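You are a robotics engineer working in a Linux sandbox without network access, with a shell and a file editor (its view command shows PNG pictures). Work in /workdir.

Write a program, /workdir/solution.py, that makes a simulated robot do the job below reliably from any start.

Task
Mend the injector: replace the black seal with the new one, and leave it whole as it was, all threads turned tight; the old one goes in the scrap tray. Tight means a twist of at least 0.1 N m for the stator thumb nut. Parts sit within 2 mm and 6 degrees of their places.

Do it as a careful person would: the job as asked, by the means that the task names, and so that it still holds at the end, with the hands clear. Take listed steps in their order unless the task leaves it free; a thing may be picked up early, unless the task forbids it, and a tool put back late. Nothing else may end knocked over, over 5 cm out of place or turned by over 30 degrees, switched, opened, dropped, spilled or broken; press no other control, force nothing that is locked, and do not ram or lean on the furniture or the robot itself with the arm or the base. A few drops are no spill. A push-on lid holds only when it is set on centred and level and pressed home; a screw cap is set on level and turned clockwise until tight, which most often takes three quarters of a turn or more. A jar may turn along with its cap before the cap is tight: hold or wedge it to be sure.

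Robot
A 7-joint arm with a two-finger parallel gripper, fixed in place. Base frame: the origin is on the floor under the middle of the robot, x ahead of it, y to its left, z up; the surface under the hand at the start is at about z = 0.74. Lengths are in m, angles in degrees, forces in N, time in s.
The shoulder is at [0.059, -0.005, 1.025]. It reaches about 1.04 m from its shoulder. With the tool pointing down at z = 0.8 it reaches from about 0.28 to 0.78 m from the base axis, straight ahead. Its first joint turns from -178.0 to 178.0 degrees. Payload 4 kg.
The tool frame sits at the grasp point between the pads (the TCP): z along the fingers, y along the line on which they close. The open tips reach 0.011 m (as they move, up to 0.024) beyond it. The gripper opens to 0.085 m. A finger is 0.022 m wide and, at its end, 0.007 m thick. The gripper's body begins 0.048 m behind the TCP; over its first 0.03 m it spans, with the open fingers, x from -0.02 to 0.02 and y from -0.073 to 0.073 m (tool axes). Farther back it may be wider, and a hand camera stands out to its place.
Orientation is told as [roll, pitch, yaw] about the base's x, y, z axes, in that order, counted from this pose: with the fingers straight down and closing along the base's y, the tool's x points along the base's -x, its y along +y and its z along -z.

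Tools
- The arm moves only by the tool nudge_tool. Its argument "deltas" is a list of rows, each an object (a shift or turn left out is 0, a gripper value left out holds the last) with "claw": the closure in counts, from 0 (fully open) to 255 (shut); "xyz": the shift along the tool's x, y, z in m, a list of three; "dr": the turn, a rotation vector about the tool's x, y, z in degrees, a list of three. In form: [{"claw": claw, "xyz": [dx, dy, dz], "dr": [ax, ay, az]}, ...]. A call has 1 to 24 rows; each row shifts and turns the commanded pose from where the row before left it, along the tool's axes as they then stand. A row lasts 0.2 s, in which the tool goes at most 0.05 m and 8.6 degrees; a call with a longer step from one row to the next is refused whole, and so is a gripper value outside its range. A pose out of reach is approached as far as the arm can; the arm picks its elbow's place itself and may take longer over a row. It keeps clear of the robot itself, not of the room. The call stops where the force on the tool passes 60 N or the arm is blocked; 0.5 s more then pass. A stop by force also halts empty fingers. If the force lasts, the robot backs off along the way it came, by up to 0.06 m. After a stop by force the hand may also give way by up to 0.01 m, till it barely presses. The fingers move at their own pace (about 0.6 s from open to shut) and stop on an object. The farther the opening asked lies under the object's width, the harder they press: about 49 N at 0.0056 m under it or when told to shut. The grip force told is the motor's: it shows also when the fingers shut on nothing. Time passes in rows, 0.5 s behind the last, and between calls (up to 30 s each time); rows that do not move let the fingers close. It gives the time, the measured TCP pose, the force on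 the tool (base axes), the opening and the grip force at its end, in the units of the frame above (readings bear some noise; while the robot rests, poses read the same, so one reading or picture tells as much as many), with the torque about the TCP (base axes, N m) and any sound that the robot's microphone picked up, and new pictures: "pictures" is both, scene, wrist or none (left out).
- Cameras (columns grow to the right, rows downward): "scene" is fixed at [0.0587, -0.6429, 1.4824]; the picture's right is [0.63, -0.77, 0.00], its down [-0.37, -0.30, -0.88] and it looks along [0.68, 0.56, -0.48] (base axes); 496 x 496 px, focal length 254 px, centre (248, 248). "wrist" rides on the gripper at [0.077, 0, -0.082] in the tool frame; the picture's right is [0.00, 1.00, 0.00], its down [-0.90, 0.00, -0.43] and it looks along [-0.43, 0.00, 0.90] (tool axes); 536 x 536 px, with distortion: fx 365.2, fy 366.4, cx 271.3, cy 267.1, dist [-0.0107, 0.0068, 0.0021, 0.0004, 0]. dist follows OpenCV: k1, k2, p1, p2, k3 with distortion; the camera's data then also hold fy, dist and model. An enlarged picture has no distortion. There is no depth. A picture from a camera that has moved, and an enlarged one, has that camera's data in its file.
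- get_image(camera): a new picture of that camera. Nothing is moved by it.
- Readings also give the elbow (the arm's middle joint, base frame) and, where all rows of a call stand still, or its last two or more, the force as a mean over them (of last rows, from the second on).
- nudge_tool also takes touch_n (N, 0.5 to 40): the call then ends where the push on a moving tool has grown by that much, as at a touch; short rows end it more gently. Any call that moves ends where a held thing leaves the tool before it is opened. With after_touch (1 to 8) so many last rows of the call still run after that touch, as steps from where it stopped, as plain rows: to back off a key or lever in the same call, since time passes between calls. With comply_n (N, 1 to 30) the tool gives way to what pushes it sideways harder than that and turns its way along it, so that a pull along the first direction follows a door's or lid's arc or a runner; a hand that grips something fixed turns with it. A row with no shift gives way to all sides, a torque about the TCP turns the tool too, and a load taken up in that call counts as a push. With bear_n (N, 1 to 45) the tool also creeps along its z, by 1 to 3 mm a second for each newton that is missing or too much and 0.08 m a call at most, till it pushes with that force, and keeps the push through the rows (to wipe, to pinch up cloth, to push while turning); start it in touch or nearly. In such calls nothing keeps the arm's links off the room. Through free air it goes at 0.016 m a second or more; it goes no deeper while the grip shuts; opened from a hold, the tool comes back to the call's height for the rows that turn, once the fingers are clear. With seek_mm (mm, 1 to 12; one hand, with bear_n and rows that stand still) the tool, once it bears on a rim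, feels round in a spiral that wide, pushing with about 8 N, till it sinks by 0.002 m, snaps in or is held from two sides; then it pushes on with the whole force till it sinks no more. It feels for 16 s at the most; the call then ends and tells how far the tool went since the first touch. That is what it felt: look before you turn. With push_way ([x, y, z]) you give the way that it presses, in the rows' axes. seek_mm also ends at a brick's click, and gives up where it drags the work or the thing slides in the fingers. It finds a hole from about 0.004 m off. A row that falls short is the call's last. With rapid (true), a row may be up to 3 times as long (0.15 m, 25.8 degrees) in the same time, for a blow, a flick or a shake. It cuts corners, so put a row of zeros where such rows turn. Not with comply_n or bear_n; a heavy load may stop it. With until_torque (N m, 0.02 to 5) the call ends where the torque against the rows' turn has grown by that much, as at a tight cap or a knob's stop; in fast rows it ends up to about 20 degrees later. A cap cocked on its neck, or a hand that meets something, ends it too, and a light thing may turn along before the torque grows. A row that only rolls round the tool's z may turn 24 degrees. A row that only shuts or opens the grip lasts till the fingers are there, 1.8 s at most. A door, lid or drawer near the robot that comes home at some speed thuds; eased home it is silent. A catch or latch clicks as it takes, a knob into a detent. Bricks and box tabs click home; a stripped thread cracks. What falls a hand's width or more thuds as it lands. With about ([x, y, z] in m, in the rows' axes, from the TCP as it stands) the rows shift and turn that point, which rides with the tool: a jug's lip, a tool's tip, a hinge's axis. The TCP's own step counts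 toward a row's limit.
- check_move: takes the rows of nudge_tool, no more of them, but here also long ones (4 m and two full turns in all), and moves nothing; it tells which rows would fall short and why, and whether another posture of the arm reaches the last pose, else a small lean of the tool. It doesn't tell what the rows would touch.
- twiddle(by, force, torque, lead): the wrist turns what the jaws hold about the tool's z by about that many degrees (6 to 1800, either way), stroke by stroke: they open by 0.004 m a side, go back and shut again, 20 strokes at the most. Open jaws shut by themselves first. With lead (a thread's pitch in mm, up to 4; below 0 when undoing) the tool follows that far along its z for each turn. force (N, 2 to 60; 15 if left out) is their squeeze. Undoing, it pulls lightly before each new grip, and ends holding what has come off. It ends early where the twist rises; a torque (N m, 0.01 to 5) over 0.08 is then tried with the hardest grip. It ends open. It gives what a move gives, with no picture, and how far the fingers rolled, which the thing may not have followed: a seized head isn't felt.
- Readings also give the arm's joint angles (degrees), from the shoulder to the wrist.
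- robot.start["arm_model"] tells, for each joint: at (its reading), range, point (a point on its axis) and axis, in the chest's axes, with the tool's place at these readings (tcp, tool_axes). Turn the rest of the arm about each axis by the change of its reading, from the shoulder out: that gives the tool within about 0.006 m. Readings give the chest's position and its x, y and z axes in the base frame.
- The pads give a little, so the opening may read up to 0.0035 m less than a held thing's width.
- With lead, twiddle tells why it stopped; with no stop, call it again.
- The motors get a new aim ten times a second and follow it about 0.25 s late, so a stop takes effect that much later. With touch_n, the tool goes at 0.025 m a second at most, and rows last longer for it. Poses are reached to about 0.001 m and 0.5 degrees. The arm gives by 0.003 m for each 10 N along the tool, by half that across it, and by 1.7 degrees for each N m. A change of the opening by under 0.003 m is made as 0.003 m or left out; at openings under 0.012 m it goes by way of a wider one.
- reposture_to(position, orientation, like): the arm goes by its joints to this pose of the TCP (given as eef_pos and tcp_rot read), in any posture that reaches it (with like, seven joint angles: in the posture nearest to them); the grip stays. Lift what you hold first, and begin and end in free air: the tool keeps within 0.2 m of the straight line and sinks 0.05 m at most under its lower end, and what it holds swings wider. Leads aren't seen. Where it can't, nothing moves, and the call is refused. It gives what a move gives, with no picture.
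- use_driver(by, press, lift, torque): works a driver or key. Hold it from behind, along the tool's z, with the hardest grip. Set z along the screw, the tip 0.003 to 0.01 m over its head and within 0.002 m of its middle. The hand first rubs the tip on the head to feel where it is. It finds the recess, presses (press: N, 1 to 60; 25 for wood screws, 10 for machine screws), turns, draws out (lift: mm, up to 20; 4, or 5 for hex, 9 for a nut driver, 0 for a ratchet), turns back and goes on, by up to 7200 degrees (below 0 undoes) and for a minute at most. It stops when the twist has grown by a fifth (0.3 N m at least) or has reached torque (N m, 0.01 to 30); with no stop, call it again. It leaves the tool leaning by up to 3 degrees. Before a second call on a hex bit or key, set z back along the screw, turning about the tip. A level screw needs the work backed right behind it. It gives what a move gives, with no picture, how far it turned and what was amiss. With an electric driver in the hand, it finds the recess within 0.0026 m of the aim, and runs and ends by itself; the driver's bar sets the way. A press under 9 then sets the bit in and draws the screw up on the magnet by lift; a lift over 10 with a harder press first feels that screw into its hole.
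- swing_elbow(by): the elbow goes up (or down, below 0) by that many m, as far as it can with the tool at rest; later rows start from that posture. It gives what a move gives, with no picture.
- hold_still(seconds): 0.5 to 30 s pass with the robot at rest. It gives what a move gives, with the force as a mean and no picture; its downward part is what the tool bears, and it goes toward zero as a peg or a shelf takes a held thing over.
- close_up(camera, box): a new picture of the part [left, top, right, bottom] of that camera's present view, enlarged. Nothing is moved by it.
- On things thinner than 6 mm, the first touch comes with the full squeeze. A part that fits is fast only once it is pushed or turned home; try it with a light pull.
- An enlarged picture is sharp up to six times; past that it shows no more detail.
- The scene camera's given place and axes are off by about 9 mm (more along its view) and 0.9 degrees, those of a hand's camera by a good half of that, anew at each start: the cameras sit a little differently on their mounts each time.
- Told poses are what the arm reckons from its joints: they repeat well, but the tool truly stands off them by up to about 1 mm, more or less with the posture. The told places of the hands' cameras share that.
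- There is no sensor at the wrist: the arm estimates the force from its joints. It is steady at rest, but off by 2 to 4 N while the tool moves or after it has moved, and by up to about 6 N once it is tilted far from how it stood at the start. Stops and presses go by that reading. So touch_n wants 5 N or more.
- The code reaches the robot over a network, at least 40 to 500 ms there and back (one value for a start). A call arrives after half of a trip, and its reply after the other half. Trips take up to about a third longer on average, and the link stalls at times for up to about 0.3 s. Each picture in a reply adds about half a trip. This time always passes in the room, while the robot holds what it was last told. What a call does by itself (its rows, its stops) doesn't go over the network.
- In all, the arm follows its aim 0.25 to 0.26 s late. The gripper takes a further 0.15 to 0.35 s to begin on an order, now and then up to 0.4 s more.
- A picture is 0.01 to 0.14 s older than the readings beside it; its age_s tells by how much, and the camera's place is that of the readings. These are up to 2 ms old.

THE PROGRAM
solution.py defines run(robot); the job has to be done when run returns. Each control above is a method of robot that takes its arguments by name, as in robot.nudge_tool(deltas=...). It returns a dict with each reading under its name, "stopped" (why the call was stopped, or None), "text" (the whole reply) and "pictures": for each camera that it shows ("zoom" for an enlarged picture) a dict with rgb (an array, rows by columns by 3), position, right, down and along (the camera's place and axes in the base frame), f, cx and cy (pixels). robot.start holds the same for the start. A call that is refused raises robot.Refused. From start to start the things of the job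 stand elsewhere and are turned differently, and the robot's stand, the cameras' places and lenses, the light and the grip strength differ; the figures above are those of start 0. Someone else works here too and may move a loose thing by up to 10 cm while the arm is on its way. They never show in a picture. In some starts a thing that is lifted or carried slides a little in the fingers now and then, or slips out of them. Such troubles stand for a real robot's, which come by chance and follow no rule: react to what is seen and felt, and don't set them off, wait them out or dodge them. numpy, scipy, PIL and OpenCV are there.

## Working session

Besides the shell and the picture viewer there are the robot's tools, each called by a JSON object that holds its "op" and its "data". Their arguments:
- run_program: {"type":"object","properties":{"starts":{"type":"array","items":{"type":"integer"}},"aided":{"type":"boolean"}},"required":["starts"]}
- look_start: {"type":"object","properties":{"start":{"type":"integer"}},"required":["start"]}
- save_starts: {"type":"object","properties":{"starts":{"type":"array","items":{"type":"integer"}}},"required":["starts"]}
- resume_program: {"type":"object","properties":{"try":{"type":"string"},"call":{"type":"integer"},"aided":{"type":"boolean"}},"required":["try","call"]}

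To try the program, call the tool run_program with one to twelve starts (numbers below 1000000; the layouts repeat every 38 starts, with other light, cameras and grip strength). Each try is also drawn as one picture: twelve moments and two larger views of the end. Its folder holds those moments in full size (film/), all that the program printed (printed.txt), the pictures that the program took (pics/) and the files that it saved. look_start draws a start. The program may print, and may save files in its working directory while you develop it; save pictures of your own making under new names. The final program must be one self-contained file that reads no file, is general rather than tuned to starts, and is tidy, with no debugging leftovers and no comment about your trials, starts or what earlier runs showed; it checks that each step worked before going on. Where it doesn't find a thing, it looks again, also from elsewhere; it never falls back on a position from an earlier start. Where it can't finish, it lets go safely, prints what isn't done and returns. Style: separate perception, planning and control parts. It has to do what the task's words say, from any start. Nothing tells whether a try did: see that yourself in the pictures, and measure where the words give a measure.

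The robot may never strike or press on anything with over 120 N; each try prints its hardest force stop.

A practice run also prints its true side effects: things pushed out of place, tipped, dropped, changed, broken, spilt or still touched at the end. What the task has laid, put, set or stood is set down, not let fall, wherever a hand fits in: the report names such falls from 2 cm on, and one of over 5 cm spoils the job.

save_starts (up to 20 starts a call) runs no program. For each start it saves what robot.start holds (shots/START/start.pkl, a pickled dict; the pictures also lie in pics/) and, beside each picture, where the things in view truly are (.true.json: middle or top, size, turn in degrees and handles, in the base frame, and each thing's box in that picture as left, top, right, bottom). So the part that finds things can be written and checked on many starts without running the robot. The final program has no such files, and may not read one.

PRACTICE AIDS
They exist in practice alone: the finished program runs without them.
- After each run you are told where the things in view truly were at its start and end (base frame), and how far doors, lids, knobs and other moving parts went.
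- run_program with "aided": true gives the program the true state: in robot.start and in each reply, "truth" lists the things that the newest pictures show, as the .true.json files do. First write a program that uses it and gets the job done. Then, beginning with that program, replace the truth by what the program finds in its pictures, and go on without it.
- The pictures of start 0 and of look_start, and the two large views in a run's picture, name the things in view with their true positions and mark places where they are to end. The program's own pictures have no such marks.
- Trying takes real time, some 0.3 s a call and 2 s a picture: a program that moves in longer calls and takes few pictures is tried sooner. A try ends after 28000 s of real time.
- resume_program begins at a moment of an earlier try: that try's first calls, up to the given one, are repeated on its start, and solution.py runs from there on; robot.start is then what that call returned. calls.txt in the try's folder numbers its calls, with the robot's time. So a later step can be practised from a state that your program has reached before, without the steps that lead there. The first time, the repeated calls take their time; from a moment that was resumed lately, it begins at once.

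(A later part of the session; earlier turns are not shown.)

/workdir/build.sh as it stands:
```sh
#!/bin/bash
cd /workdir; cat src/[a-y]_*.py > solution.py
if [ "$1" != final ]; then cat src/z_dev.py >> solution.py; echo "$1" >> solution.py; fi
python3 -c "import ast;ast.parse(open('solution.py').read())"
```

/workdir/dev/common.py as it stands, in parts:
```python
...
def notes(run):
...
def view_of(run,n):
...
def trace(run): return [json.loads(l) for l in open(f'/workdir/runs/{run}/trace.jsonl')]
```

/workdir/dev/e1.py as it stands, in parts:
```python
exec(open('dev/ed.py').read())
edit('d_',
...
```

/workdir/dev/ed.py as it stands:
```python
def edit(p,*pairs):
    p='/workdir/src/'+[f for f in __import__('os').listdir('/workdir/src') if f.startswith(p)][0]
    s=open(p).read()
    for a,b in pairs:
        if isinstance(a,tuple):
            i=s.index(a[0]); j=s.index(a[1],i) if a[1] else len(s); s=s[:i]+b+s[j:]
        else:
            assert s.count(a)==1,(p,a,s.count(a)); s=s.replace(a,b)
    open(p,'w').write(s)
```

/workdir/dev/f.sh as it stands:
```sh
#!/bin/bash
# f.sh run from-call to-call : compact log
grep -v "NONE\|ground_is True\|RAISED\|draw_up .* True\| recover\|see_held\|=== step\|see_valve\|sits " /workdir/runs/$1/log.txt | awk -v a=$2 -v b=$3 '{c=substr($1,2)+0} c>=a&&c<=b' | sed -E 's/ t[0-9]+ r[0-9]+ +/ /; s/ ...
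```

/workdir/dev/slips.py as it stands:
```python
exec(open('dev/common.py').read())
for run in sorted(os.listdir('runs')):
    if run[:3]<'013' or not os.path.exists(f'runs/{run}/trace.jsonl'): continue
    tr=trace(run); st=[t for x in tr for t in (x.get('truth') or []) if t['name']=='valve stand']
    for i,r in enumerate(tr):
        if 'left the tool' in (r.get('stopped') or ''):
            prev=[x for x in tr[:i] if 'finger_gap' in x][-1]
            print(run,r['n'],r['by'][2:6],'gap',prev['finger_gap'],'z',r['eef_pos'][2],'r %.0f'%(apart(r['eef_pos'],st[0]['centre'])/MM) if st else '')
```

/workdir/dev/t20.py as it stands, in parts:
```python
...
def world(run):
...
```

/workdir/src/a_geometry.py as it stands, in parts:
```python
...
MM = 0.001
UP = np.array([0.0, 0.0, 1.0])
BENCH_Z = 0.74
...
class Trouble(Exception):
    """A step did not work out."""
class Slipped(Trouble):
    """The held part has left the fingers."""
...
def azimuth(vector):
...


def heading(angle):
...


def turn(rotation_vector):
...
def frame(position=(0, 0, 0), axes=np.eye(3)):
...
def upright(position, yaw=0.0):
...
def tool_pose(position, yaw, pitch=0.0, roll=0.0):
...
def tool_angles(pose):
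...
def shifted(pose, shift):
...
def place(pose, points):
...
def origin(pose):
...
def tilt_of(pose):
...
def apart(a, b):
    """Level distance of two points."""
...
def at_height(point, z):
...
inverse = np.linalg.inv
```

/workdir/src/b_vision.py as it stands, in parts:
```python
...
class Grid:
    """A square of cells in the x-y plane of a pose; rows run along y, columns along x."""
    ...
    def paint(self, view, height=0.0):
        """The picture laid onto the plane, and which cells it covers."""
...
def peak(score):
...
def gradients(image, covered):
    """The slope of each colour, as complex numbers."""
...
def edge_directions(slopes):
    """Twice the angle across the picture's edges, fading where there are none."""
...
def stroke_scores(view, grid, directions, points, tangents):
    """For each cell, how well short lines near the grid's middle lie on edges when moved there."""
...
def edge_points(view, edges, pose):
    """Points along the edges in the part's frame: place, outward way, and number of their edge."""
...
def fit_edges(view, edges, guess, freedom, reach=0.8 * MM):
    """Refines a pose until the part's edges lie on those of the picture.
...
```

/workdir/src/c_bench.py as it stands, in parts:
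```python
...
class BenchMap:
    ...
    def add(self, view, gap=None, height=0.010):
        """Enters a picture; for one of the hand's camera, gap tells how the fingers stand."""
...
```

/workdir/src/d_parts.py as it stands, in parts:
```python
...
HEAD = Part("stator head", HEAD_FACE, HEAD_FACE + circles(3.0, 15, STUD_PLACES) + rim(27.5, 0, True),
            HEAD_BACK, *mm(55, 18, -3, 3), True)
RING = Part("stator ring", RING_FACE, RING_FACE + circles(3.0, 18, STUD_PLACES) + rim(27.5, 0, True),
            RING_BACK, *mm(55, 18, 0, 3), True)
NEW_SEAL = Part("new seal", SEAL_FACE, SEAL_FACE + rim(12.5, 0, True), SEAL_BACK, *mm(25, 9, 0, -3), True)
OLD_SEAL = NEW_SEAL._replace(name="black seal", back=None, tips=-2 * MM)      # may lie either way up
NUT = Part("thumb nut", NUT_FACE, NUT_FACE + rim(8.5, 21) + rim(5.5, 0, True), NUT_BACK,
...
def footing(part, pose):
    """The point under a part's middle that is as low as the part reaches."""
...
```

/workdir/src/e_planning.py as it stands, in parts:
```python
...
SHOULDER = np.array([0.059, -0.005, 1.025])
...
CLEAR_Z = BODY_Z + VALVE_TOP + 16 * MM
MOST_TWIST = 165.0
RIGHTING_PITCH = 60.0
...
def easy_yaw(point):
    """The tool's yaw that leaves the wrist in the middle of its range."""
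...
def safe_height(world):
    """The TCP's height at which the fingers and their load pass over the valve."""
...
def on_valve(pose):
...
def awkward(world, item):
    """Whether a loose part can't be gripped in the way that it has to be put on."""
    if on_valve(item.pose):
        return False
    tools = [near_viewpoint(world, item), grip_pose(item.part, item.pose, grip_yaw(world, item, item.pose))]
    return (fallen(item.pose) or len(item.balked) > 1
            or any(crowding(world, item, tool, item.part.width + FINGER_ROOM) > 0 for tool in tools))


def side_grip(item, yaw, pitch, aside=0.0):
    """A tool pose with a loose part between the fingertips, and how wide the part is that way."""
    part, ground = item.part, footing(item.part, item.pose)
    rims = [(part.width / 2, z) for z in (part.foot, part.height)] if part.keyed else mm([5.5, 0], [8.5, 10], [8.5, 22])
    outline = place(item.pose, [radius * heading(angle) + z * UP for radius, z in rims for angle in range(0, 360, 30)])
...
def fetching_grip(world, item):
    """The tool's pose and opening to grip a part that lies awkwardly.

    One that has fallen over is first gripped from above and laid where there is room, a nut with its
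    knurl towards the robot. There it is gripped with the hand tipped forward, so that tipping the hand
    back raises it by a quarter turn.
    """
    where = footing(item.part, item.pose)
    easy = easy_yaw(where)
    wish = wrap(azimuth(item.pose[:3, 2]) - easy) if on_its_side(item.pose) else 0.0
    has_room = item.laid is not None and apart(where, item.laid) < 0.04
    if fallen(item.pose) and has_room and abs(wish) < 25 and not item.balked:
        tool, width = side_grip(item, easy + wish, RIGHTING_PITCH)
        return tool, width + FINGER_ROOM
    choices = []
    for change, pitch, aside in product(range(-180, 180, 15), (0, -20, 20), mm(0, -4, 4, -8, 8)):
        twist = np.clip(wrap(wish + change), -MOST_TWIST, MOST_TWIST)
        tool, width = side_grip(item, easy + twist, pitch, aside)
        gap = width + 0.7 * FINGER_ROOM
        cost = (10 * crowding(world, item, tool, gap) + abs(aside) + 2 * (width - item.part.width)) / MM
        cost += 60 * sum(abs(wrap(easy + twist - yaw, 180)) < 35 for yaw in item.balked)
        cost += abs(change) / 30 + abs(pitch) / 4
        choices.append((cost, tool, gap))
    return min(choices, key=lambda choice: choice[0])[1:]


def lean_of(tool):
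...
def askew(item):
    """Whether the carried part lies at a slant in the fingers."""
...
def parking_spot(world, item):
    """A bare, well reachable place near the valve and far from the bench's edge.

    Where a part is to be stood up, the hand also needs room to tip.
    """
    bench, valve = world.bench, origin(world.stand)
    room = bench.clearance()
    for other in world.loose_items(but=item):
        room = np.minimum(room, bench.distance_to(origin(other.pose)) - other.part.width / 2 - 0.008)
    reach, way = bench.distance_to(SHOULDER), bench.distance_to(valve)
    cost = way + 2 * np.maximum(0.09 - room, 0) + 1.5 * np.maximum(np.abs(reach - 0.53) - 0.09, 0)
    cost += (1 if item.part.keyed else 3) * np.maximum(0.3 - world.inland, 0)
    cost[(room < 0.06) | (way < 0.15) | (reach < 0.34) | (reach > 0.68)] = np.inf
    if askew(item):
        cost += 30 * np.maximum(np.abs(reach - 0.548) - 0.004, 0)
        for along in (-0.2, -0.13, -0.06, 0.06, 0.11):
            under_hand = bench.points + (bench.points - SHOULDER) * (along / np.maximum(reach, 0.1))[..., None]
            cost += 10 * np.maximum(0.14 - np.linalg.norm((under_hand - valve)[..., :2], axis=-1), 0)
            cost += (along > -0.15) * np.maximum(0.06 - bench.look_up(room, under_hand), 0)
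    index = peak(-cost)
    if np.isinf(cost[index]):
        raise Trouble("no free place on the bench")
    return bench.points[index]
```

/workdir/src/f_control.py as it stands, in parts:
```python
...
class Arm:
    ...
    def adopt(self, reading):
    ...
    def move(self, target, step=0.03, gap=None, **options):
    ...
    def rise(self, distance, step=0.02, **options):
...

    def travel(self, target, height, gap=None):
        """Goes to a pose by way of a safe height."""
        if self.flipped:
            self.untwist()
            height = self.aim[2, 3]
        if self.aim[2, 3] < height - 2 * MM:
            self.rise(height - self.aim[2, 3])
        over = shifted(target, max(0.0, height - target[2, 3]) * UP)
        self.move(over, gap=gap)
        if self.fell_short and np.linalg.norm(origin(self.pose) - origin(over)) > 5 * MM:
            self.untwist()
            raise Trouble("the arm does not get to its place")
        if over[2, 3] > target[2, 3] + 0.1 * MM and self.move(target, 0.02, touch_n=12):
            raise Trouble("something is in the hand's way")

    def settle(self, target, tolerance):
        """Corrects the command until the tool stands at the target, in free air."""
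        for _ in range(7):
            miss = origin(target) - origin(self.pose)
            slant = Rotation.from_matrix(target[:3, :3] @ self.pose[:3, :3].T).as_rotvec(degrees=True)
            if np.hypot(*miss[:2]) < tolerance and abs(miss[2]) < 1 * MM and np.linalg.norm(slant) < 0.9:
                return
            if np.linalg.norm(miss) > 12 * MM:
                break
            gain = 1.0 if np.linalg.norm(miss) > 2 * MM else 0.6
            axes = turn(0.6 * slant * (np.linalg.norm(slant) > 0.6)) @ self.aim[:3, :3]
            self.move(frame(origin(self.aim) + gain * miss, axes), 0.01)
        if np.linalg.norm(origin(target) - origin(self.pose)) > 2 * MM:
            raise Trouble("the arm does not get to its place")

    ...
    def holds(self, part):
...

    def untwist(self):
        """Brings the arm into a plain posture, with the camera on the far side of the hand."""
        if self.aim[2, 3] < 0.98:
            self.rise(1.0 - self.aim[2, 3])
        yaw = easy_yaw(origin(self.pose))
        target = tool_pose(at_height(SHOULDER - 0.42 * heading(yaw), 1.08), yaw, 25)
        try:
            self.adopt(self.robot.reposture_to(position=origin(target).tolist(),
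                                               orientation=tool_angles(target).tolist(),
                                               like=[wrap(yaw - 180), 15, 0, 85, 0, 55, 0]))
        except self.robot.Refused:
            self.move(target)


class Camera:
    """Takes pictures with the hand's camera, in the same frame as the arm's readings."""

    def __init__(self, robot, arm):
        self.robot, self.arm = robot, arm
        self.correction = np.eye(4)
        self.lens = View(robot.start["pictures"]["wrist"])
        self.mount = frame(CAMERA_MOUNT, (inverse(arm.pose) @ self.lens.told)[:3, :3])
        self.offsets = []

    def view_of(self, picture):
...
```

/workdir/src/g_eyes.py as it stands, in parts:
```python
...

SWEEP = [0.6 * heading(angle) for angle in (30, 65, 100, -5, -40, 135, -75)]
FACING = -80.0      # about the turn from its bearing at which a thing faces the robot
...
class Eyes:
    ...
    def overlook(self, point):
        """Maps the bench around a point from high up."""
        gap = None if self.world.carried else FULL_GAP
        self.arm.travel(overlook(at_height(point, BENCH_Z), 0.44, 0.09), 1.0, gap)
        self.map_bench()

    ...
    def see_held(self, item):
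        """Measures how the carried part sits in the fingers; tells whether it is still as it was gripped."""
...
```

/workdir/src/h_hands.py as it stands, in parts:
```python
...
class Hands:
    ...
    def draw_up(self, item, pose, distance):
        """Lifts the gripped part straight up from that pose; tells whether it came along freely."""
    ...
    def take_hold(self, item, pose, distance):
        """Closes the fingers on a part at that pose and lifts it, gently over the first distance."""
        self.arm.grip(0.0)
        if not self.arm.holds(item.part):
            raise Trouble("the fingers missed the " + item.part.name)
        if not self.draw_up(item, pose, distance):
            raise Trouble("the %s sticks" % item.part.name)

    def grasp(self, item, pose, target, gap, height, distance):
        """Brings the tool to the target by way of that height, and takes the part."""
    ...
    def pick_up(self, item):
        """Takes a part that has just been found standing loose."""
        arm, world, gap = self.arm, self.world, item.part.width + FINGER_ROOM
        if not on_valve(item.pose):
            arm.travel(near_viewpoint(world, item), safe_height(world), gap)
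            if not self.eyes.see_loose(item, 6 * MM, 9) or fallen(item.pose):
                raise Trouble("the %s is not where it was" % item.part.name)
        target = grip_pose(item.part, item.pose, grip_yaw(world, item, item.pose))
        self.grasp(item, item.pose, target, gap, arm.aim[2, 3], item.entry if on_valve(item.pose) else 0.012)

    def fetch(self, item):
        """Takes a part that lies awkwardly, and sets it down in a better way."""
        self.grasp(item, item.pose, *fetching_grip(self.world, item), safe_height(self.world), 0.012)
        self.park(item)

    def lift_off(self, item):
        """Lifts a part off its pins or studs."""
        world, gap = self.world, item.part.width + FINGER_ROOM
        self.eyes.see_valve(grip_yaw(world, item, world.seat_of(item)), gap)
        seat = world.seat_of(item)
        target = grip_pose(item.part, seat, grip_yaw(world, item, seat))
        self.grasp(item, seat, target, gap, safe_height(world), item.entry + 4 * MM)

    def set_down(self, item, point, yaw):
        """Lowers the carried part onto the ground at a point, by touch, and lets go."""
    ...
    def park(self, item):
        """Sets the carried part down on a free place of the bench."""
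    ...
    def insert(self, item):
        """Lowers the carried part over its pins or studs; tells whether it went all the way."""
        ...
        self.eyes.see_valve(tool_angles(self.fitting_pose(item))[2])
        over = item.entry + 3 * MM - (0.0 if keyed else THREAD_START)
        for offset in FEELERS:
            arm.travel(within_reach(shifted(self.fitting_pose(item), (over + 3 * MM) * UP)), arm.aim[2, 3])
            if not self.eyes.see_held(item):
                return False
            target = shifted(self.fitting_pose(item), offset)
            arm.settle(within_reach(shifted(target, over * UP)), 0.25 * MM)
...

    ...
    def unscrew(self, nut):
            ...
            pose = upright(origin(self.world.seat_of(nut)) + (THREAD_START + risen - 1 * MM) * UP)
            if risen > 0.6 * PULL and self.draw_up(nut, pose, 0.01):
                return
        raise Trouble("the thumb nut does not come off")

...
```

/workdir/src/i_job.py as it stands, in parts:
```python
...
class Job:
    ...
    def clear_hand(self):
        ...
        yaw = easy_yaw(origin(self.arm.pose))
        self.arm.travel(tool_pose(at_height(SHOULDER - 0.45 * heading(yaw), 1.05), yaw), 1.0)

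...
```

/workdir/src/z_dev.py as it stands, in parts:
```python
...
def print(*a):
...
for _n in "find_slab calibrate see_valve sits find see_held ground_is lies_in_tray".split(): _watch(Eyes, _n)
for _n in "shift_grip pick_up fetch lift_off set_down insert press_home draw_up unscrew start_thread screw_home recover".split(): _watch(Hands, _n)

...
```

```bash
cd /workdir && python3 - <<'E'
exec(open('dev/ed.py').read())
edit('f_',
(('''    def travel(self''','''    def settle('''),'''    def cross(self, target, height, gap):
        """Rises to that height and goes to above a pose; tells whether the arm got there."""
        if self.aim[2, 3] < height - 2 * MM:
            self.rise(height - self.aim[2, 3])
        over = shifted(target, max(0.0, height - target[2, 3]) * UP)
        self.move(over, gap=gap)
        return not self.fell_short or np.linalg.norm(origin(self.pose) - origin(over)) < 5 * MM

    def travel(self, target, height, gap=None):
        """Goes to a pose by way of a safe height, and of a plain posture if the present one won't do."""
        if self.flipped or not self.cross(target, height, gap):
            self.untwist()
            height = HIGH_Z
            if not self.cross(target, height, gap) and target[2, 3] < height:
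                raise Trouble("the arm does not get to its place")
        if height > target[2, 3] + 0.1 * MM and self.move(target, 0.02, touch_n=12):
            raise Trouble("something is in the hand's way")

'''),
(('''    def untwist(self''','''

class Camera'''),'''    def untwist(self):
        """Brings the arm into a plain posture, with the camera on the far side of the hand."""
        if self.aim[2, 3] < HIGH_Z - 0.02:
            self.rise(HIGH_Z - self.aim[2, 3])
        bearing = np.clip(azimuth(origin(self.pose) - SHOULDER), -85, 85)
        for way in bearing * np.array([1.0, 0.7, 0.4]):
            target = tool_pose(at_height(SHOULDER + 0.42 * heading(way), 1.08), way + 180, 25)
            try:
                return self.adopt(self.robot.reposture_to(position=origin(target).tolist(),
                                                          orientation=tool_angles(target).tolist(),
                                                          like=[float(way), 15, 0, 85, 0, 55, 0]))
            except self.robot.Refused:
                continue
        self.move(target)
'''))
edit('e_',
('''MOST_TWIST = 165.0''','''HIGH_Z = 1.0
MOST_BEARING = 105.0    # farther round, the arm comes near the robot's mast
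MOST_TWIST = 165.0'''),
('apart(where, item.laid) < 0.04','apart(where, item.laid) < 0.015'),
('''    cost += (1 if item.part.keyed else 3) * np.maximum(0.3 - world.inland, 0)
    cost[(room < 0.06) | (way < 0.15) | (reach < 0.34) | (reach > 0.68)] = np.inf
''','''    cost += (1 if item.part.keyed and not askew(item) else 3) * np.maximum(0.3 - world.inland, 0)
    bearing = azimuth(np.moveaxis(bench.points - SHOULDER, -1, 0))
    cost[(room < 0.06) | (way < 0.15) | (reach < 0.34) | (reach > 0.68) | (np.abs(bearing) > MOST_BEARING)] = np.inf
'''))
edit('g_',('-40, 135, -75','-40, 120, -75'),('0.44, 0.09), 1.0, gap)','0.44, 0.09), HIGH_Z, gap)'))
edit('d_',('back=None, tips=-2 * MM)      #','back=None, tips=-0.5 * MM)    #'))
edit('i_',('1.05), yaw), 1.0)','1.05), yaw), HIGH_Z)'))
edit('h_',
('''            return False
        arm.rise(max(0.0, safe_height(self.world) - arm.aim[2, 3]))
        if not arm.holds(item.part):
            raise Slipped("the %s slipped from the fingers" % item.part.name)
        self.eyes.see_held(item)
        return True
''','''            return False
        return True

    def carry_up(self, item):
        """Takes the carried part to the safe height and checks how it sits in the fingers."""
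        self.arm.rise(max(0.0, safe_height(self.world) - self.arm.aim[2, 3]))
        if not self.arm.holds(item.part):
            raise Slipped("the %s slipped from the fingers" % item.part.name)
        self.eyes.see_held(item)
'''),
('''"""Closes the fingers on a part at that pose and lifts it, gently over the first distance."""''','''"""Closes the fingers on a part at that pose and lifts it gently by that distance."""'''),
('''item.entry if on_valve(item.pose) else 0.012)
''','''item.entry if on_valve(item.pose) else 0.012)
        self.carry_up(item)
'''),
('''        self.grasp(item, item.pose, *fetching_grip(self.world, item), safe_height(self.world), 0.012)
        self.park(item)
''','''        target, gap = fetching_grip(self.world, item)
        self.grasp(item, item.pose, target, gap, safe_height(self.world), 0.012)
        if lean_of(target) > RIGHTING_PITCH - 10:
            return self.set_down(item, item.laid, easy_yaw(item.laid))
        self.carry_up(item)
        self.park(item)
'''),
('''item.entry + 4 * MM)
''','''item.entry + 4 * MM)
        self.carry_up(item)
'''),
('''self.draw_up(nut, pose, 0.01):
                return
''','''self.draw_up(nut, pose, 0.01):
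                return self.carry_up(nut)
'''),
('''        over = item.entry + 3 * MM - (0.0''','''        if not self.eyes.see_held(item):
            return False
        over = item.entry + 3 * MM - (0.0'''),
)
E
sed -i 's/"shift_grip pick_up fetch/"shift_grip carry_up pick_up fetch/' src/z_dev.py; sed -i 's/carry_up pick_up/pick_up/' src/z_dev.py; python3 dev/slips.py 2>&1 | tail -15; cat dev/drops.py
```

```text
013_start47 112 ['travel', 'set_down', 'park', 'take_off'] gap 0.0168 z 0.8963 r 150
013_start48 230 ['rise', 'draw_up', 'pick_up', 'take'] gap 0.0547 z 0.8432 r 136
015_start74 46 ['travel', 'hover', 'ground_is', 'park'] gap 0.0164 z 0.8971 r 208
017_start74 103 ['rise', 'draw_up', 'grasp', 'lift_off'] gap 0.0548 z 0.8706 r 1
017_start92 265 ['rise', 'draw_up', 'grasp', 'pick_up'] gap 0.0548 z 0.8983 r 152
018_start11 391 ['travel', 'hover', 'view_valve', 'see_valve'] gap 0.0548 z 0.8968 r 137
018_start2 104 ['travel', 'hover', 'ground_is', 'park'] gap 0.0549 z 0.8983 r 140
018_start2 149 ['rise', 'draw_up', 'grasp', 'pick_up'] gap 0.0549 z 0.8418 r 157
018_start4 142 ['rise', 'draw_up', 'grasp', 'pick_up'] gap 0.0547 z 0.8986 r 206
019_start4 42 ['travel', 'set_down', 'park', 'take_off'] gap 0.0163 z 0.8963 r 239
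019_start8 155 ['travel', 'set_down', 'park', 'fetch'] gap 0.0545 z 0.916 r 353
exec(open('dev/common.py').read())
import re
for run in sorted(glob.glob('runs/%s_*'%sys.argv[1])):
    run=run[5:]; tr=trace(run); L=open(f'runs/{run}/log.txt').read().split('\n')
    for i,l in enumerate(L):
        if 'DROP' in l:
            c=int(l.split()[0][1:]); name=' '.join(l.split()[5:7]); r=l.split()[8]
            st=[t for x in tr for t in (x.get('truth') or []) if t['name']=='valve stand'][0]; S=upright(at_height(st['centre'],BENCH_Z),st['yaw'])
            t=[t for x in tr[c-1:c+40] for t in (x.get('truth') or []) if t['name']==name][:1]
            nxt=[re.sub(r'.*PRINT (Trouble: )?','',x)[:34] for x in L[i+1:] if 'PRINT' in x][1:3]
            print(run[4:],'c%d'%c,name,'r',r,[(place(inverse(S),x['centre']).__truediv__(MM).round().astype(int).tolist(),x['tilt']) for x in t],nxt)
```

```bash
cd /workdir && ./build.sh "$(cat dev/x2.py; echo 'SEED, CHANCE, LIMIT = 1, 0.6, 9')"
```

```text
(no output)
```

{"op": "run_program", "data": {"starts": [0,9,101,108,526,508], "aided": true}}

```text
start 0: the program ran to its end; ended at 927 s after 486 calls; force stops 0; side effects: none; picture: runs/027_start0/film.png
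truly, at the start (base frame, m): valve stand middle [0.618, -0.107, 0.791], turned -52.0 degrees; stator ring middle [0.618, -0.107, 0.811], turned -52.0 degrees; stator head middle [0.618, -0.107, 0.827], turned -52.0 degrees; stator thumb nut middle [0.605, -0.091, 0.846], turned -52.0 degrees; stator thumb nut middle [0.631, -0.124, 0.846], turned -52.0 degrees; scrap top [0.534, 0.093, 0.744], turned -164.0 degrees
truly, at the end (base frame, m): valve stand middle [0.618, -0.107, 0.791], turned -52.0 degrees; stator ring middle [0.618, -0.108, 0.811], turned -51.0 degrees; stator head middle [0.619, -0.108, 0.828], turned -51.0 degrees; stator thumb nut middle [0.491, -0.194, 0.751], turned 34.0 degrees; stator thumb nut middle [0.48, -0.042, 0.751], turned 62.0 degrees; black seal middle [0.537, 0.09, 0.748], turned 12.0 degrees; scrap top [0.534, 0.093, 0.744], turned -164.0 degrees; scrap tray middle [0.534, 0.093, 0.754], turned -164.0 degrees
Trouble: dropped stator ring
Trouble: the stator ring is not where it was
Trouble: dropped black seal
Trouble: dropped new seal
The injector is mended.

start 9: the program ran to its end; ended at 1124 s after 524 calls; force stops 0; side effects: none; picture: runs/027_start9/film.png
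truly, at the start (base frame, m): valve stand middle [0.649, 0.239, 0.791], turned -84.0 degrees; new seal middle [0.436, 0.53, 0.759], turned -29.0 degrees; stator ring middle [0.649, 0.239, 0.811], turned -84.0 degrees; stator head middle [0.649, 0.239, 0.827], turned -84.0 degrees; stator thumb nut middle [0.647, 0.26, 0.846], turned -84.0 degrees; stator thumb nut middle [0.652, 0.218, 0.846], turned -84.0 degrees; scrap top [0.539, 0.454, 0.744], turned -128.0 degrees; seal board middle [0.436, 0.53, 0.747], turned -29.0 degrees
truly, at the end (base frame, m): black seal middle [0.542, 0.448, 0.748], turned -138.0 degrees; scrap top [0.539, 0.454, 0.744], turned -128.0 degrees
Trouble: dropped stator ring
Trouble: the fingers missed the stator ring
Trouble: the arm does not get to its place
Trouble: dropped stator head
Trouble: the stator head is not to be seen
Not done: put on the stator head

start 101: the program ran to its end; ended at 891 s after 320 calls; force stops 0; side effects: none; picture: runs/027_start101/film.png
truly, at the start (base frame, m): valve stand middle [0.663, 0.354, 0.791], turned 12.0 degrees; new seal middle [0.337, 0.519, 0.759], turned -34.0 degrees; stator ring middle [0.663, 0.354, 0.811], turned 12.0 degrees; stator head middle [0.663, 0.354, 0.827], turned 12.0 degrees; stator thumb nut middle [0.643, 0.349, 0.846], turned 12.0 degrees; scrap top [0.516, 0.433, 0.744], turned -107.0 degrees
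truly, at the end (base frame, m): valve stand middle [0.663, 0.354, 0.791], turned 12.0 degrees; new seal middle [0.337, 0.519, 0.759], turned -34.0 degrees; stator ring middle [0.636, 0.311, 0.788], turned -7.0 degrees; stator head middle [0.688, 0.142, 0.75], turned -5.0 degrees; scrap top [0.516, 0.433, 0.744], turned -107.0 degrees
Trouble: a part slipped from the fingers
Trouble: dropped stator ring
Trouble: the stator ring is not to be seen
Not done: take off the stator ring; lay the

start 108: the program ran to its end; ended at 851 s after 445 calls; force stops 0; side effects: wj seal worn was dropped, not set down; picture: runs/027_start108/film.png
truly, at the start (base frame, m): valve stand middle [0.146, 0.459, 0.791], turned 5.0 degrees; new seal middle [-0.14, 0.511, 0.759], turned -26.0 degrees; stator ring middle [0.146, 0.459, 0.811], turned 5.0 degrees; stator head middle [0.146, 0.459, 0.827], turned 5.0 degrees; stator thumb nut middle [0.125, 0.457, 0.846], turned 5.0 degrees; stator thumb nut middle [0.167, 0.461, 0.846], turned 5.0 degrees; scrap top [0.0, 0.508, 0.744], turned -91.0 degrees; seal board middle [-0.14, 0.511, 0.747], turned -26.0 degrees; scrap tray middle [0.0, 0.508, 0.754], turned -91.0 degrees
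truly, at the end (base frame, m): valve stand middle [0.147, 0.459, 0.791], turned 5.0 degrees; new seal middle [0.016, 0.511, 0.748], turned -84.0 degrees; stator ring middle [0.272, 0.547, 0.749], turned -5.0 degrees; stator head middle [0.128, 0.612, 0.75], turned 9.0 degrees; stator thumb nut middle [0.3, 0.459, 0.751], turned 72.0 degrees; black seal middle [0.027, 0.575, 0.753], turned 7.0 degrees; scrap top [0.005, 0.508, 0.744], turned -90.0 degrees
Trouble: dropped black seal
Trouble: the new seal is not to be seen
Not done: put on the new seal; put on the st

start 526: the program ran to its end; ended at 880 s after 503 calls; force stops 0; side effects: none; picture: runs/027_start526/film.png
truly, at the start (base frame, m): valve stand middle [0.146, 0.459, 0.791], turned 5.0 degrees; new seal middle [-0.14, 0.511, 0.759], turned -26.0 degrees; stator ring middle [0.146, 0.459, 0.811], turned 5.0 degrees; stator head middle [0.146, 0.459, 0.827], turned 5.0 degrees; stator thumb nut middle [0.125, 0.457, 0.846], turned 5.0 degrees; stator thumb nut middle [0.167, 0.461, 0.846], turned 5.0 degrees; scrap top [0.0, 0.508, 0.744], turned -91.0 degrees; seal board middle [-0.14, 0.511, 0.747], turned -26.0 degrees; scrap tray middle [0.0, 0.508, 0.754], turned -91.0 degrees
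truly, at the end (base frame, m): valve stand middle [0.147, 0.459, 0.791], turned 5.0 degrees; new seal middle [-0.14, 0.511, 0.759], turned -26.0 degrees; stator ring middle [0.295, 0.49, 0.749], turned -10.0 degrees; stator head middle [0.164, 0.61, 0.75], turned -90.0 degrees; stator thumb nut middle [0.06, 0.632, 0.751], turned 112.0 degrees; stator thumb nut middle [-0.021, 0.626, 0.751], turned 121.0 degrees; black seal middle [0.155, 0.461, 0.82], turned -33.0 degrees; scrap top [0.0, 0.508, 0.744], turned -91.0 degrees; seal board middle [-0.14, 0.511, 0.747], turned -26.0 degrees; scrap tray middle [0.0, 0.508, 0.754], turned -91.0 degrees
Trouble: dropped stator head
Trouble: a part slipped from the fingers
Trouble: dropped black seal
Trouble: the black seal is not to be seen
Not done: lay the black seal in the scrap tr

start 508: the program ran to its end; ended at 1189 s after 566 calls; force stops 0; side effects: none; picture: runs/027_start508/film.png
truly, at the start (base frame, m): valve stand middle [0.599, -0.345, 0.791], turned -146.0 degrees; stator ring middle [0.599, -0.345, 0.811], turned -146.0 degrees; stator head middle [0.599, -0.345, 0.827], turned -146.0 degrees; stator thumb nut middle [0.617, -0.333, 0.846], turned -146.0 degrees; stator thumb nut middle [0.582, -0.356, 0.846], turned -146.0 degrees; scrap top [0.501, -0.1, 0.744], turned -99.0 degrees
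truly, at the end (base frame, m): valve stand middle [0.599, -0.344, 0.791], turned -145.0 degrees; new seal middle [0.599, -0.343, 0.812], turned 35.0 degrees; stator ring middle [0.614, -0.413, 0.762], turned -78.0 degrees; stator head middle [0.456, -0.394, 0.75], turned -72.0 degrees; black seal middle [0.505, -0.105, 0.748], turned 168.0 degrees; scrap top [0.501, -0.1, 0.744], turned -99.0 degrees; seal board middle [0.517, 0.069, 0.747], turned -80.0 degrees; folded blue scrub top middle [0.524, 0.539, 0.769], turned -89.0 degrees; folded blue scrub top middle [0.533, 0.542, 0.749], turned -91.0 degrees
Trouble: dropped stator head
Trouble: dropped new seal
Trouble: dropped stator ring
Trouble: the stator ring is not to be seen
Not done: put on the stator ring; put on the
```

```bash
cd /workdir; python3 dev/drops.py 027; python3 dev/slips.py | tail -3; dev/f.sh 027_start9 100 330 | tail -42
```

```text
start0 c132 stator ring r 52 [([114, 45, 9], 180)] ['the stator ring is not where it wa', 'dropped black seal']
start0 c249 black seal r 15 [([59, -65, 4], 0)] ['dropped new seal', 'The injector is mended.']
start0 c340 new seal r 25 [([102, 99, 5], 0)] ['The injector is mended.']
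start101 c153 stator ring r 51 [([-35, -36, 48], 49)] ['the stator ring is not to be seen', 'Not done: take off the stator ring']
start108 c166 black seal r 31 [([-108, 126, 13], 90)] ['the new seal is not to be seen', 'Not done: put on the new seal; put']
start508 c115 stator head r 50 [([-9, -123, 10], 180)] ['dropped new seal', 'dropped stator ring']
start508 c275 new seal r 20 [([-30, -98, 4], 180)] ['dropped stator ring', 'the stator ring is not to be seen']
start508 c399 stator ring r 8 [([26, 65, 22], 33)] ['the stator ring is not to be seen', 'Not done: put on the stator ring; ']
start526 c112 stator head r 43 [([48, -125, 10], 180)] ['a part slipped from the fingers', 'dropped black seal']
start526 c317 black seal r 7 [([9, 1, 80], 90)] ['the black seal is not to be seen', 'Not done: lay the black seal in th']
start9 c232 stator ring r 28 [([-88, 158, 9], 0)] ['the fingers missed the stator ring', 'the arm does not get to its place']
start9 c369 stator head r 56 [([89, -2, 19], 26)] ['the stator head is not to be seen', 'Not done: put on the stator head']
019_start8 155 ['travel', 'set_down', 'park', 'fetch'] gap 0.0545 z 0.916 r 353
027_start101 112 ['travel', 'set_down', 'park', 'take_off'] gap 0.0548 z 0.8693 r 215
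027_start526 191 ['rise', 'carry_up', 'pick_up', 'take'] gap 0.0548 z 0.8984 r 166
c111 p19 lift_off head held [0.95 0.17 21.44] lean 0.5
c121 p21 set_down head [499.51 220.25 743.] tilt 0 az -0
c133 p23 lift_off ring held [-0.31 0.2 22.58] lean 0.5
c143 p25 set_down ring [639.65 89.07 740.] tilt 0 az -0
c156 p27 lift_off black seal held [0.18 0.02 21.52] lean 1.1
c167 p29 set_down black seal [542.2 448.61 744.] tilt 0 az -0
c170 p30 lies_in_tray black seal True
c172 p31 see_closely ok 0.9 [1. 1. 1. 1.] d [6.62 3.27 15.9] yaw 1.1 tilt 0.0
c172 p31 find new seal [436.46 529.37 755.9] tilt 0 az 0
c175 p32 pick_up ok 0.9 [1. 1. 1. 1.] d [0.38 0.52 16.02] yaw 0.0 tilt 0.0
c184 p33 pick_up new seal held [0.3 0.11 21.38] lean 0.6
c198 p36 insert new seal True held [0.24 0.01 21.51] lean 0.6 miss [0.08 -0.13 0.46]
c201 p36 press_home new seal 
c206 p38 see_closely ok 0.92 [1. 0.87 1. 1. 0.] d [-0.76 -0.52 -0.1] yaw -0.6 tilt 0.0
c206 p38 find ring [639.22 89.88 739.9] tilt 0 az 0
c209 p39 pick_up ok 0.94 [1. 0.93 0.25 0.96 0.89] d [0.55 0.44 0.] yaw 0.6 tilt 0.0
c226 p40 pick_up ring held [-0.36 0.27 22.77] lean 0.7
c232 p42 DROP ring r 28 [(([-87.07, 158.93, -53.14]), 0)]
c232 p42 PRINT Trouble: dropped ring
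c247 p51 see_at find ok 0.73 [0.14 0.98 1. 1. 0.01] d [0.11 -6.04 0.8] yaw -14.4 tilt 0.0
c252 p56 see_at find ok 0.83 [1. 0.83 0.82 1. 0.97] d [-0.04 6.15 -2.36] yaw -61.6 tilt 0.0
c255 p57 see_closely ok 0.92 [1. 0.91 1. 1. 0.] d [-1.44 1.86 2.48] yaw -0.1 tilt 0.0
c255 p57 find ring [796.13 343.08 740.48] tilt 0 az 0
c258 p58 pick_up ok 0.94 [0.98 0.88 0.29 0.89 0.49] d [0.53 0.39 0.12] yaw 0.6 tilt 0.0
c266 p58 PRINT Trouble: the fingers missed the ring
c272 p59 see_closely ok 0.87 [0.97 0.8 1. 1. 0.48] d [-30.49 -1.24 0.01] yaw 31.4 tilt 0.0
c272 p59 find ring [812.9 367.92 740.01] tilt 0 az 0
c275 p60 pick_up ok 0.94 [1. 0.9 0.29 0.96 0.] d [0.81 0.21 0.43] yaw 0.4 tilt 0.0
c277 p60 PRINT Trouble: the arm does not get to its place
c282 p61 see_closely ok 0.93 [1. 0.91 1. 1. 0.] d [-0.29 -0.63 -0.07] yaw -0.4 tilt 0.0
c282 p61 find ring [812.44 367.42 739.93] tilt 0 az 0
c285 p62 pick_up ok 0.94 [1. 0.9 0.46 0.96 0.] d [0.22 0.98 0.79] yaw 0.3 tilt 0.0
c295 p62 pick_up ring held [-2.91 2.22 27.23] lean 20.1
c304 p63 set_down ring [455.15 367.33 740.] tilt 0 az -0
c307 p64 see_closely ok 0.94 [1. 0.98 1. 1. 0.] d [-3.91 -0.27 -0.15] yaw 0.1 tilt 0.0
c307 p64 find ring [452.36 370.08 739.85] tilt 0 az 0
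c310 p65 pick_up ok 0.93 [1. 0.92 0.51 0.96 0.54] d [-0.42 0.66 0.44] yaw 0.6 tilt 0.0
c325 p66 pick_up ring held [-0.16 0.12 22.85] lean 0.8
```

```bash
cd /workdir && for a in 101:153 108:166 508:399 526:317 9:369; do s=${a%:*}; c=${a#*:}; echo "== $s"; awk -v a=$c '{c=substr($1,2)+0} c>=a&&c<=a+14' runs/027_start$s/log.txt | sed -E 's/ t[0-9]+ r[0-9]+ +/ /; s/ +/ /g' | cut -c1-120 | grep -v "RAISED\|recover\|=== "| head -8; done; grep -v NONE runs/027_start108/log.txt | awk '{c=substr($1,2)+0} c>=166' | sed -E 's/ t[0-9]+ r[0-9]+ +/ /; s/ +/ /g' | cut -c1-120 | head -24
```

```text
== 101
c153 p27 DROP stator ring r 51 [(array([-35.74, -36.42, -14.12]), 49)]
c153 p27 PRINT Trouble: dropped stator ring
c158 p28 see_loose see_closely NONE 0.28 [0.12 0.75 0.18 0.15 0. ] d [20.61 28.72 21.46] yaw 38.0 tilt 0.0
c158 p28 see_loose see_closely NONE 0.3 [0.13 0.18 0.11 0.64 0. ] d [23.62 24.67 21.58] yaw 50.6 tilt 0.0
c162 p30 see_at find NONE 0.12 [0. 0.5 0.02 0.05 0. ] d [-31.5 3.24 0.01] yaw 10.8 tilt 0.0
c162 p30 see_at find NONE 0.29 [0.1 0.1 0. 0.64 0. ] d [-21.55 -2.27 -0.06] yaw 6.4 tilt 0.0
c163 p31 see_at find NONE 0.12 [0. 0.34 0.07 0.09 0. ] d [-16. -7.21 0.06] yaw -1.3 tilt 0.0
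c163 p31 see_at find NONE 0.28 [0.09 0.05 0.75 0. 0. ] d [11.4 18.19 -0.1 ] yaw 61.9 tilt 0.0
== 108
c166 p27 DROP black seal r 31 [(array([-109.11, 126.12, -48.94]), 90)]
c166 p27 PRINT Trouble: dropped black seal
c171 p28 sits see_on_valve NONE 0.26 [0.13 0.22 0.24] d [-2.28 -1.78 2.65] yaw 3.3 tilt 1.9
c171 p28 sits black seal False
c172 p29 see_on_valve find NONE 0.3 [0.27 0.79 0.17 0. ] d [ -6.87 -22.98 8.26] yaw 45.3 tilt 1.0
c176 p31 see_at find NONE 0.43 [0.07 0.5 0.42 0.47] d [ -9.48 -31.88 22.11] yaw 2.2 tilt 0.0
c177 p32 see_at find ok 0.69 [0.5 1. 0.44 0.55] d [12.05 -6.8 -0.7 ] yaw -48.9 tilt 0.0
c178 p33 see_at find NONE 0.3 [0.43 0.26 0.16 0.13] d [-14.9 -36.23 21.84] yaw 3.0 tilt 0.0
== 508
c399 p65 DROP stator ring r 8 [(array([ 26.41, 65.02, -40.11]), 33)]
c399 p65 PRINT Trouble: dropped stator ring
c404 p66 sits see_on_valve NONE 0.37 [0.18 0.23] d [1.47 2.06 0.22] yaw -6.0 tilt 1.9
c404 p66 sits stator ring False
c405 p67 see_on_valve find NONE 0.27 [0.3 0.21 0.62 0.45 0. ] d [-1.72 2.38 13.61] yaw 13.0 tilt 0.1
c409 p69 see_at find NONE 0.37 [0.26 0.58 0.22 0.15 0.21] d [ 8.51 6.3 22.41] yaw 39.3 tilt 0.0
c409 p69 see_at find NONE 0.39 [0.42 0.15 0. 0.49 0.19] d [ 8.04 5.92 21.95] yaw 44.4 tilt 0.0
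c410 p70 see_at find NONE 0.14 [0. 0.19 0.15 0.04 0. ] d [ -4.49 -23.41 0.02] yaw 86.6 tilt 0.0
== 526
c317 p49 DROP black seal r 7 [(array([ 8.35, 2.26, 17.88]), 90)]
c317 p49 PRINT Trouble: dropped black seal
c322 p50 sits see_on_valve NONE 0.32 [0.43 0.18 0.11] d [ 0.85 -0.01 -1.95] yaw 5.4 tilt 1.1
c322 p50 sits black seal False
c323 p51 see_on_valve find NONE 0.37 [0.74 0.24 0.29 0. ] d [ 1.92 -6.53 9.29] yaw 75.5 tilt 2.4
c327 p53 see_at find NONE 0.4 [0.42 0.04 0.25 0.28] d [32. -3.69 -0.16] yaw -21.9 tilt 0.0
c328 p54 see_at find NONE 0.53 [0.28 0.58 0.15 0. ] d [ 2.39 -6.8 -0.22] yaw 25.9 tilt 0.0
c329 p55 see_at find ok 0.69 [1. 0.32 0.5 0.52] d [13.1 0.68 0.24] yaw 56.6 tilt 0.0
== 9
c369 p75 DROP stator head r 56 [(array([ 88.77, -3.16, -43.14]), 26)]
c369 p75 PRINT Trouble: dropped stator head
c374 p76 see_loose see_closely NONE 0.23 [0.33 0.33 0.2 0.23 0. ] d [26.7 7.07 21.98] yaw 12.7 tilt 0.0
c374 p76 see_loose see_closely NONE 0.25 [0.43 0.42 0.32 0.33 0.35 0.11 0. 0.02 0. ] d [32.27 8.84 22.26] yaw -83.8 tilt
c378 p78 see_at find NONE 0.21 [0.01 0.03 0.52 0. 0.01] d [-2.46 -3.38 -0.14] yaw -77.9 tilt 0.0
c378 p78 see_at find NONE 0.21 [0.41 0.12 0.35 0.25 0.14 0. 0.02 0.05 0.01] d [-2.86 -9.51 -0.14] yaw 42.7 tilt 0.0
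c379 p79 see_at find NONE 0.3 [0.32 0.29 0.27 0.2 0.28] d [35.18 6.78 0.51] yaw -4.4 tilt 0.0
c379 p79 see_at find NONE 0.45 [0.36 0.43 0.75 0.26 0.39 0.15 0.82 0.3 0.2 ] d [36.96 7.97 -0.02] yaw -3.0 tilt 0.0
c166 p27 DROP black seal r 31 [(array([-109.11, 126.12, -48.94]), 90)]
c166 p27 PRINT Trouble: dropped black seal
c169 p27 recover 
c169 p27 === step 5 lay the black seal in the scrap tray
c171 p28 sits black seal False
c177 p32 see_at find ok 0.69 [0.5 1. 0.44 0.55] d [12.05 -6.8 -0.7 ] yaw -48.9 tilt 0.0
c185 p40 see_at find ok 0.69 [0.46 1. 0.43 0.53] d [-16.47 15.73 -0.56] yaw -49.2 tilt 0.0
c223 p77 see_at find ok 0.86 [1. 0.29 0.45 0.91] d [ 0.1 -8.24 8.8 ] yaw -40.3 tilt 0.0
c225 p78 see_loose see_closely ok 0.86 [1. 1. 0.96 1. ] d [-1.61 -3.36 15.95] yaw 1.8 tilt 0.0
c225 p78 find black seal [-140.26 510.24 755.95] tilt 0 az 0
c234 p78 draw_up black seal True held [ 5.06 0.36 26.74] lean 20.1
c235 p78 see_held black seal False held [ 5.06 0.36 26.74] lean 20.1
c237 p79 ground_is True
c239 p79 see_held black seal False held [ 5.06 0.36 26.74] lean 20.1
c244 p79 set_down black seal [380.87 460.37 740. ] tilt 0 az -0
c244 p79 fetch black seal 
c247 p80 see_loose see_closely ok 0.88 [1. 1. 0.97 0.79] d [ 0.44 -0.51 1.29] yaw -0.6 tilt 0.0
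c247 p80 find black seal [381.1 459.73 741.29] tilt 0 az 0
c250 p81 see_loose pick_up ok 0.88 [1. 1. 1. 0.92] d [-0.09 -0.22 0.37] yaw -0.2 tilt 0.0
c263 p81 draw_up black seal True held [-0. 0.41 24.63] lean 0.3
c265 p82 see_held carry_up ok 0.58 [0.61 0.95 0.64 0.85] d [-0.27 1.02 -0.22] yaw 0.1 tilt 0.2
c265 p82 see_held black seal True held [ 1.01 0.13 24.86] lean 0.4
c265 p82 pick_up black seal held [ 1.01 0.13 24.86] lean 0.4
c267 p83 ground_is True
```

```bash
cd /workdir && nproc && cat > dev/lean.py <<'E'
def sides_of(part):
    """For either side of a disc, its edges round the axis and the part's pose in their frame."""
    sides = [(part.edges, frame()), (part.back, frame(part.height * UP, turn([180, 0, 0])))]
    return [([edge for edge in edges if not edge.middle[:2].any()], pose) for edges, pose in sides if edges]


def locate_leaning(view, part, point, spread):
    grid = Grid(upright(point + part.width / 2 * UP), spread + 0.7 * part.width, part.width / 55)
    directions = edge_directions(gradients(*grid.paint(view)))
    allowed = np.linalg.norm(grid.local, axis=-1) <= spread
    sight = (origin(view.pose) - point) / np.linalg.norm(origin(view.pose) - point)
    tries = []
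    for (edges, inner), tilt, way in product(sides_of(part), range(20, 91, 10), range(0, 360, 15)):
        pose = frame(axes=turn(tilt * heading(way)))
        if pose[:3, 2] @ sight > 0.2:
            pose = shifted(pose, point - footing(part, pose @ inner))
            points, outward, _ = edge_points(view, edges, pose)
            score = allowed * stroke_scores(view, grid, directions, place(inverse(grid.pose) @ pose, points),
                                            np.cross(UP, outward) @ pose[:3, :3].T)
            tries.append((score.max(), edges, shifted(pose, grid.local[peak(score)]), inner))
    out = []
    for score, edges, pose, inner in sorted(tries, key=lambda t: -t[0])[:4]:
        fit = fit_edges(view, edges, pose, np.array([20 * MM, 20 * MM, 20 * MM, 15, 15, 0]), 2 * grid.cell)
        out.append((score, fit, edges, inner))
    return out
E
cat > dev/t24.py <<'E'
import os; os.environ['OMP_NUM_THREADS']='1'; os.environ['OPENBLAS_NUM_THREADS']='1'
exec(open('dev/common.py').read()); exec(open('dev/lean.py').read())
import time
from multiprocessing import Pool
cv2.setNumThreads(1)
CASES=[('027_start101',RING,153),('027_start108',OLD_SEAL,166),('027_start508',RING,399),('027_start9',HEAD,369),('027_start526',OLD_SEAL,317)]
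def work(a):
    run,part,n,true=a; vw=view_of(run,n); t0=time.time()
    out=locate_leaning(vw,part,at_height(origin(n['guess']),BENCH_Z+0.008),0.04)
    s,fit,edges,inner=max(out,key=lambda o:o[1].support.mean()); P=fit.pose@inner
    mid=place(P,(part.height+part.foot)/2*UP)
    return dict(run=run,pic=n['pic'],score=s,sup=fit.support,tilt=tilt_of(P),err=(mid-true['centre'])/MM,foot=(footing(part,P)[2]-BENCH_Z)/MM,ttilt=true['tilt'],near=apart(origin(n['guess']),true['centre'])<0.045,pose=fit.pose,edges=[tuple(e) for e in edges],cam=n['cam'],t=time.time()-t0,vis=fit.pose[:3,2]@(origin(vw.pose)-mid)/np.linalg.norm(origin(vw.pose)-mid))
jobs=[]
for run,part,c in CASES:
    tr=trace(run); true=[t for x in tr[c-1:c+40] for t in (x.get('truth') or []) if t['name']==part.name][0]
    p0=[x['pic'] for x in tr[c-1:] if x['pic']][0]; seen=set()
    for n in notes(run):
        if n['by'][0]=='see_at' and p0<=n['pic']<p0+48 and n['pic'] not in seen:
            seen.add(n['pic']); jobs.append((run,part,n,true))
print(len(jobs))
with Pool(4) as p: R=p.map(work,jobs)
pickle.dump(R,open('dev/lean.pkl','wb'))
for r in R:
    if r['near'] or r['sup'].mean()>0.6: print(r['run'][9:],r['pic'],'N' if r['near'] else '-','%.2f'%r['score'],r['sup'].round(2),'tilt %.0f/%d foot %.0f vis %.2f'%(r['tilt'],r['ttilt'],r['foot'],r['vis']),r['err'].round(1))
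print(np.mean([r['t'] for r in R]))
E
time python3 dev/t24.py
```

```text
2
214
101 32 N 0.77 [1.   0.94 1.  ] tilt 49/49 foot 21 vis 0.77 [0.2 0.7 0.1]
101 59 N 0.80 [1.   0.93 1.  ] tilt 49/49 foot 21 vis 0.87 [ 0.5 -0.   0.1]
101 64 N 0.84 [1.   0.94 1.  ] tilt 49/49 foot 22 vis 0.87 [-0.4  0.3  0.5]
108 31 - 0.68 [0.76 0.79] tilt 12/90 foot 20 vis 0.99 [ 126.2 -106.7   13.9]
108 35 - 0.76 [0.77 0.6 ] tilt 12/90 foot 19 vis 0.99 [ 126.5 -106.5   13.4]
108 38 - 0.74 [0.74 1.  ] tilt 11/90 foot 19 vis 0.99 [ 127.9 -107.1   12.6]
108 48 N 0.71 [0.71 1.  ] tilt 90/90 foot 1 vis 0.42 [2.2 1.  0.7]
108 52 - 0.76 [0.51 0.86] tilt 44/90 foot 12 vis 0.97 [-162.3  -65.2   10.7]
108 55 - 0.83 [0.39 1.  ] tilt 15/90 foot 12 vis 0.94 [-164.9  -64.1    6.4]
108 68 - 0.47 [0.46 0.75] tilt 16/90 foot 10 vis 0.93 [131.1 -91.6   4.8]
108 70 - 0.74 [0.56 0.75] tilt 29/90 foot 19 vis 0.99 [-161.4  -71.8   15.9]
508 73 N 0.79 [0.55 0.46 0.76] tilt 168/33 foot 19 vis 0.91 [-8.6 65.  11.9]
508 80 N 0.74 [1.   0.94 0.93] tilt 33/33 foot -1 vis 0.61 [ 1.6 -1.1 -0.6]
508 107 N 0.67 [1.   0.86 0.75] tilt 33/33 foot 0 vis 0.41 [ 1.1 -1.2  0.8]
508 110 - 0.28 [1. 1. 0.] tilt 68/33 foot 6 vis 0.02 [-349.3   17.6   12.8]
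9 79 N 0.73 [0.98 1.   0.73] tilt 26/26 foot -3 vis 0.86 [-1.5 -0.3 -0.1]
9 81 N 0.71 [1.   1.   0.82] tilt 26/26 foot -3 vis 0.86 [-1.6 -0.3 -0.3]
9 84 N 0.71 [0.98 1.   0.79] tilt 26/26 foot -3 vis 0.86 [-1.8 -0.4 -0.4]
9 106 - 0.60 [0.98 1.   0.84] tilt 26/26 foot -4 vis 0.80 [-2.3  0.2 -1.4]
9 108 N 0.80 [0.97 1.   0.82] tilt 26/26 foot -4 vis 0.80 [-2.2  0.2 -1.5]
526 53 N 0.61 [0.47 0.71] tilt 62/90 foot 7 vis 0.30 [-13.4 -27.5 -60. ]
526 56 N 0.55 [0.33 0.49] tilt 71/90 foot 7 vis 0.22 [  6.3 -25.6 -59.2]
526 57 N 0.65 [0.46 0.68] tilt 81/90 foot 12 vis 0.42 [  6.7  22.7 -55.5]
526 59 - 0.66 [0.37 0.97] tilt 68/90 foot 8 vis 0.21 [-14.2 -28.4 -58.2]
526 60 - 0.66 [0.37 0.84] tilt 68/90 foot 9 vis 0.20 [-16.1 -27.9 -58. ]
526 75 - 0.76 [0.54 1.  ] tilt 72/90 foot 9 vis 0.81 [-293.9   49.4  -57.7]
526 82 N 0.55 [0.47 0.3 ] tilt 52/90 foot 8 vis 0.42 [ 10.5 -17.  -59.7]
526 86 N 0.62 [0.29 0.52] tilt 19/90 foot 6 vis 0.97 [ 13.6  37.2 -65.7]
3.406079970787619
real	3m15.715s
user	6m8.422s
sys	0m1.773s
```

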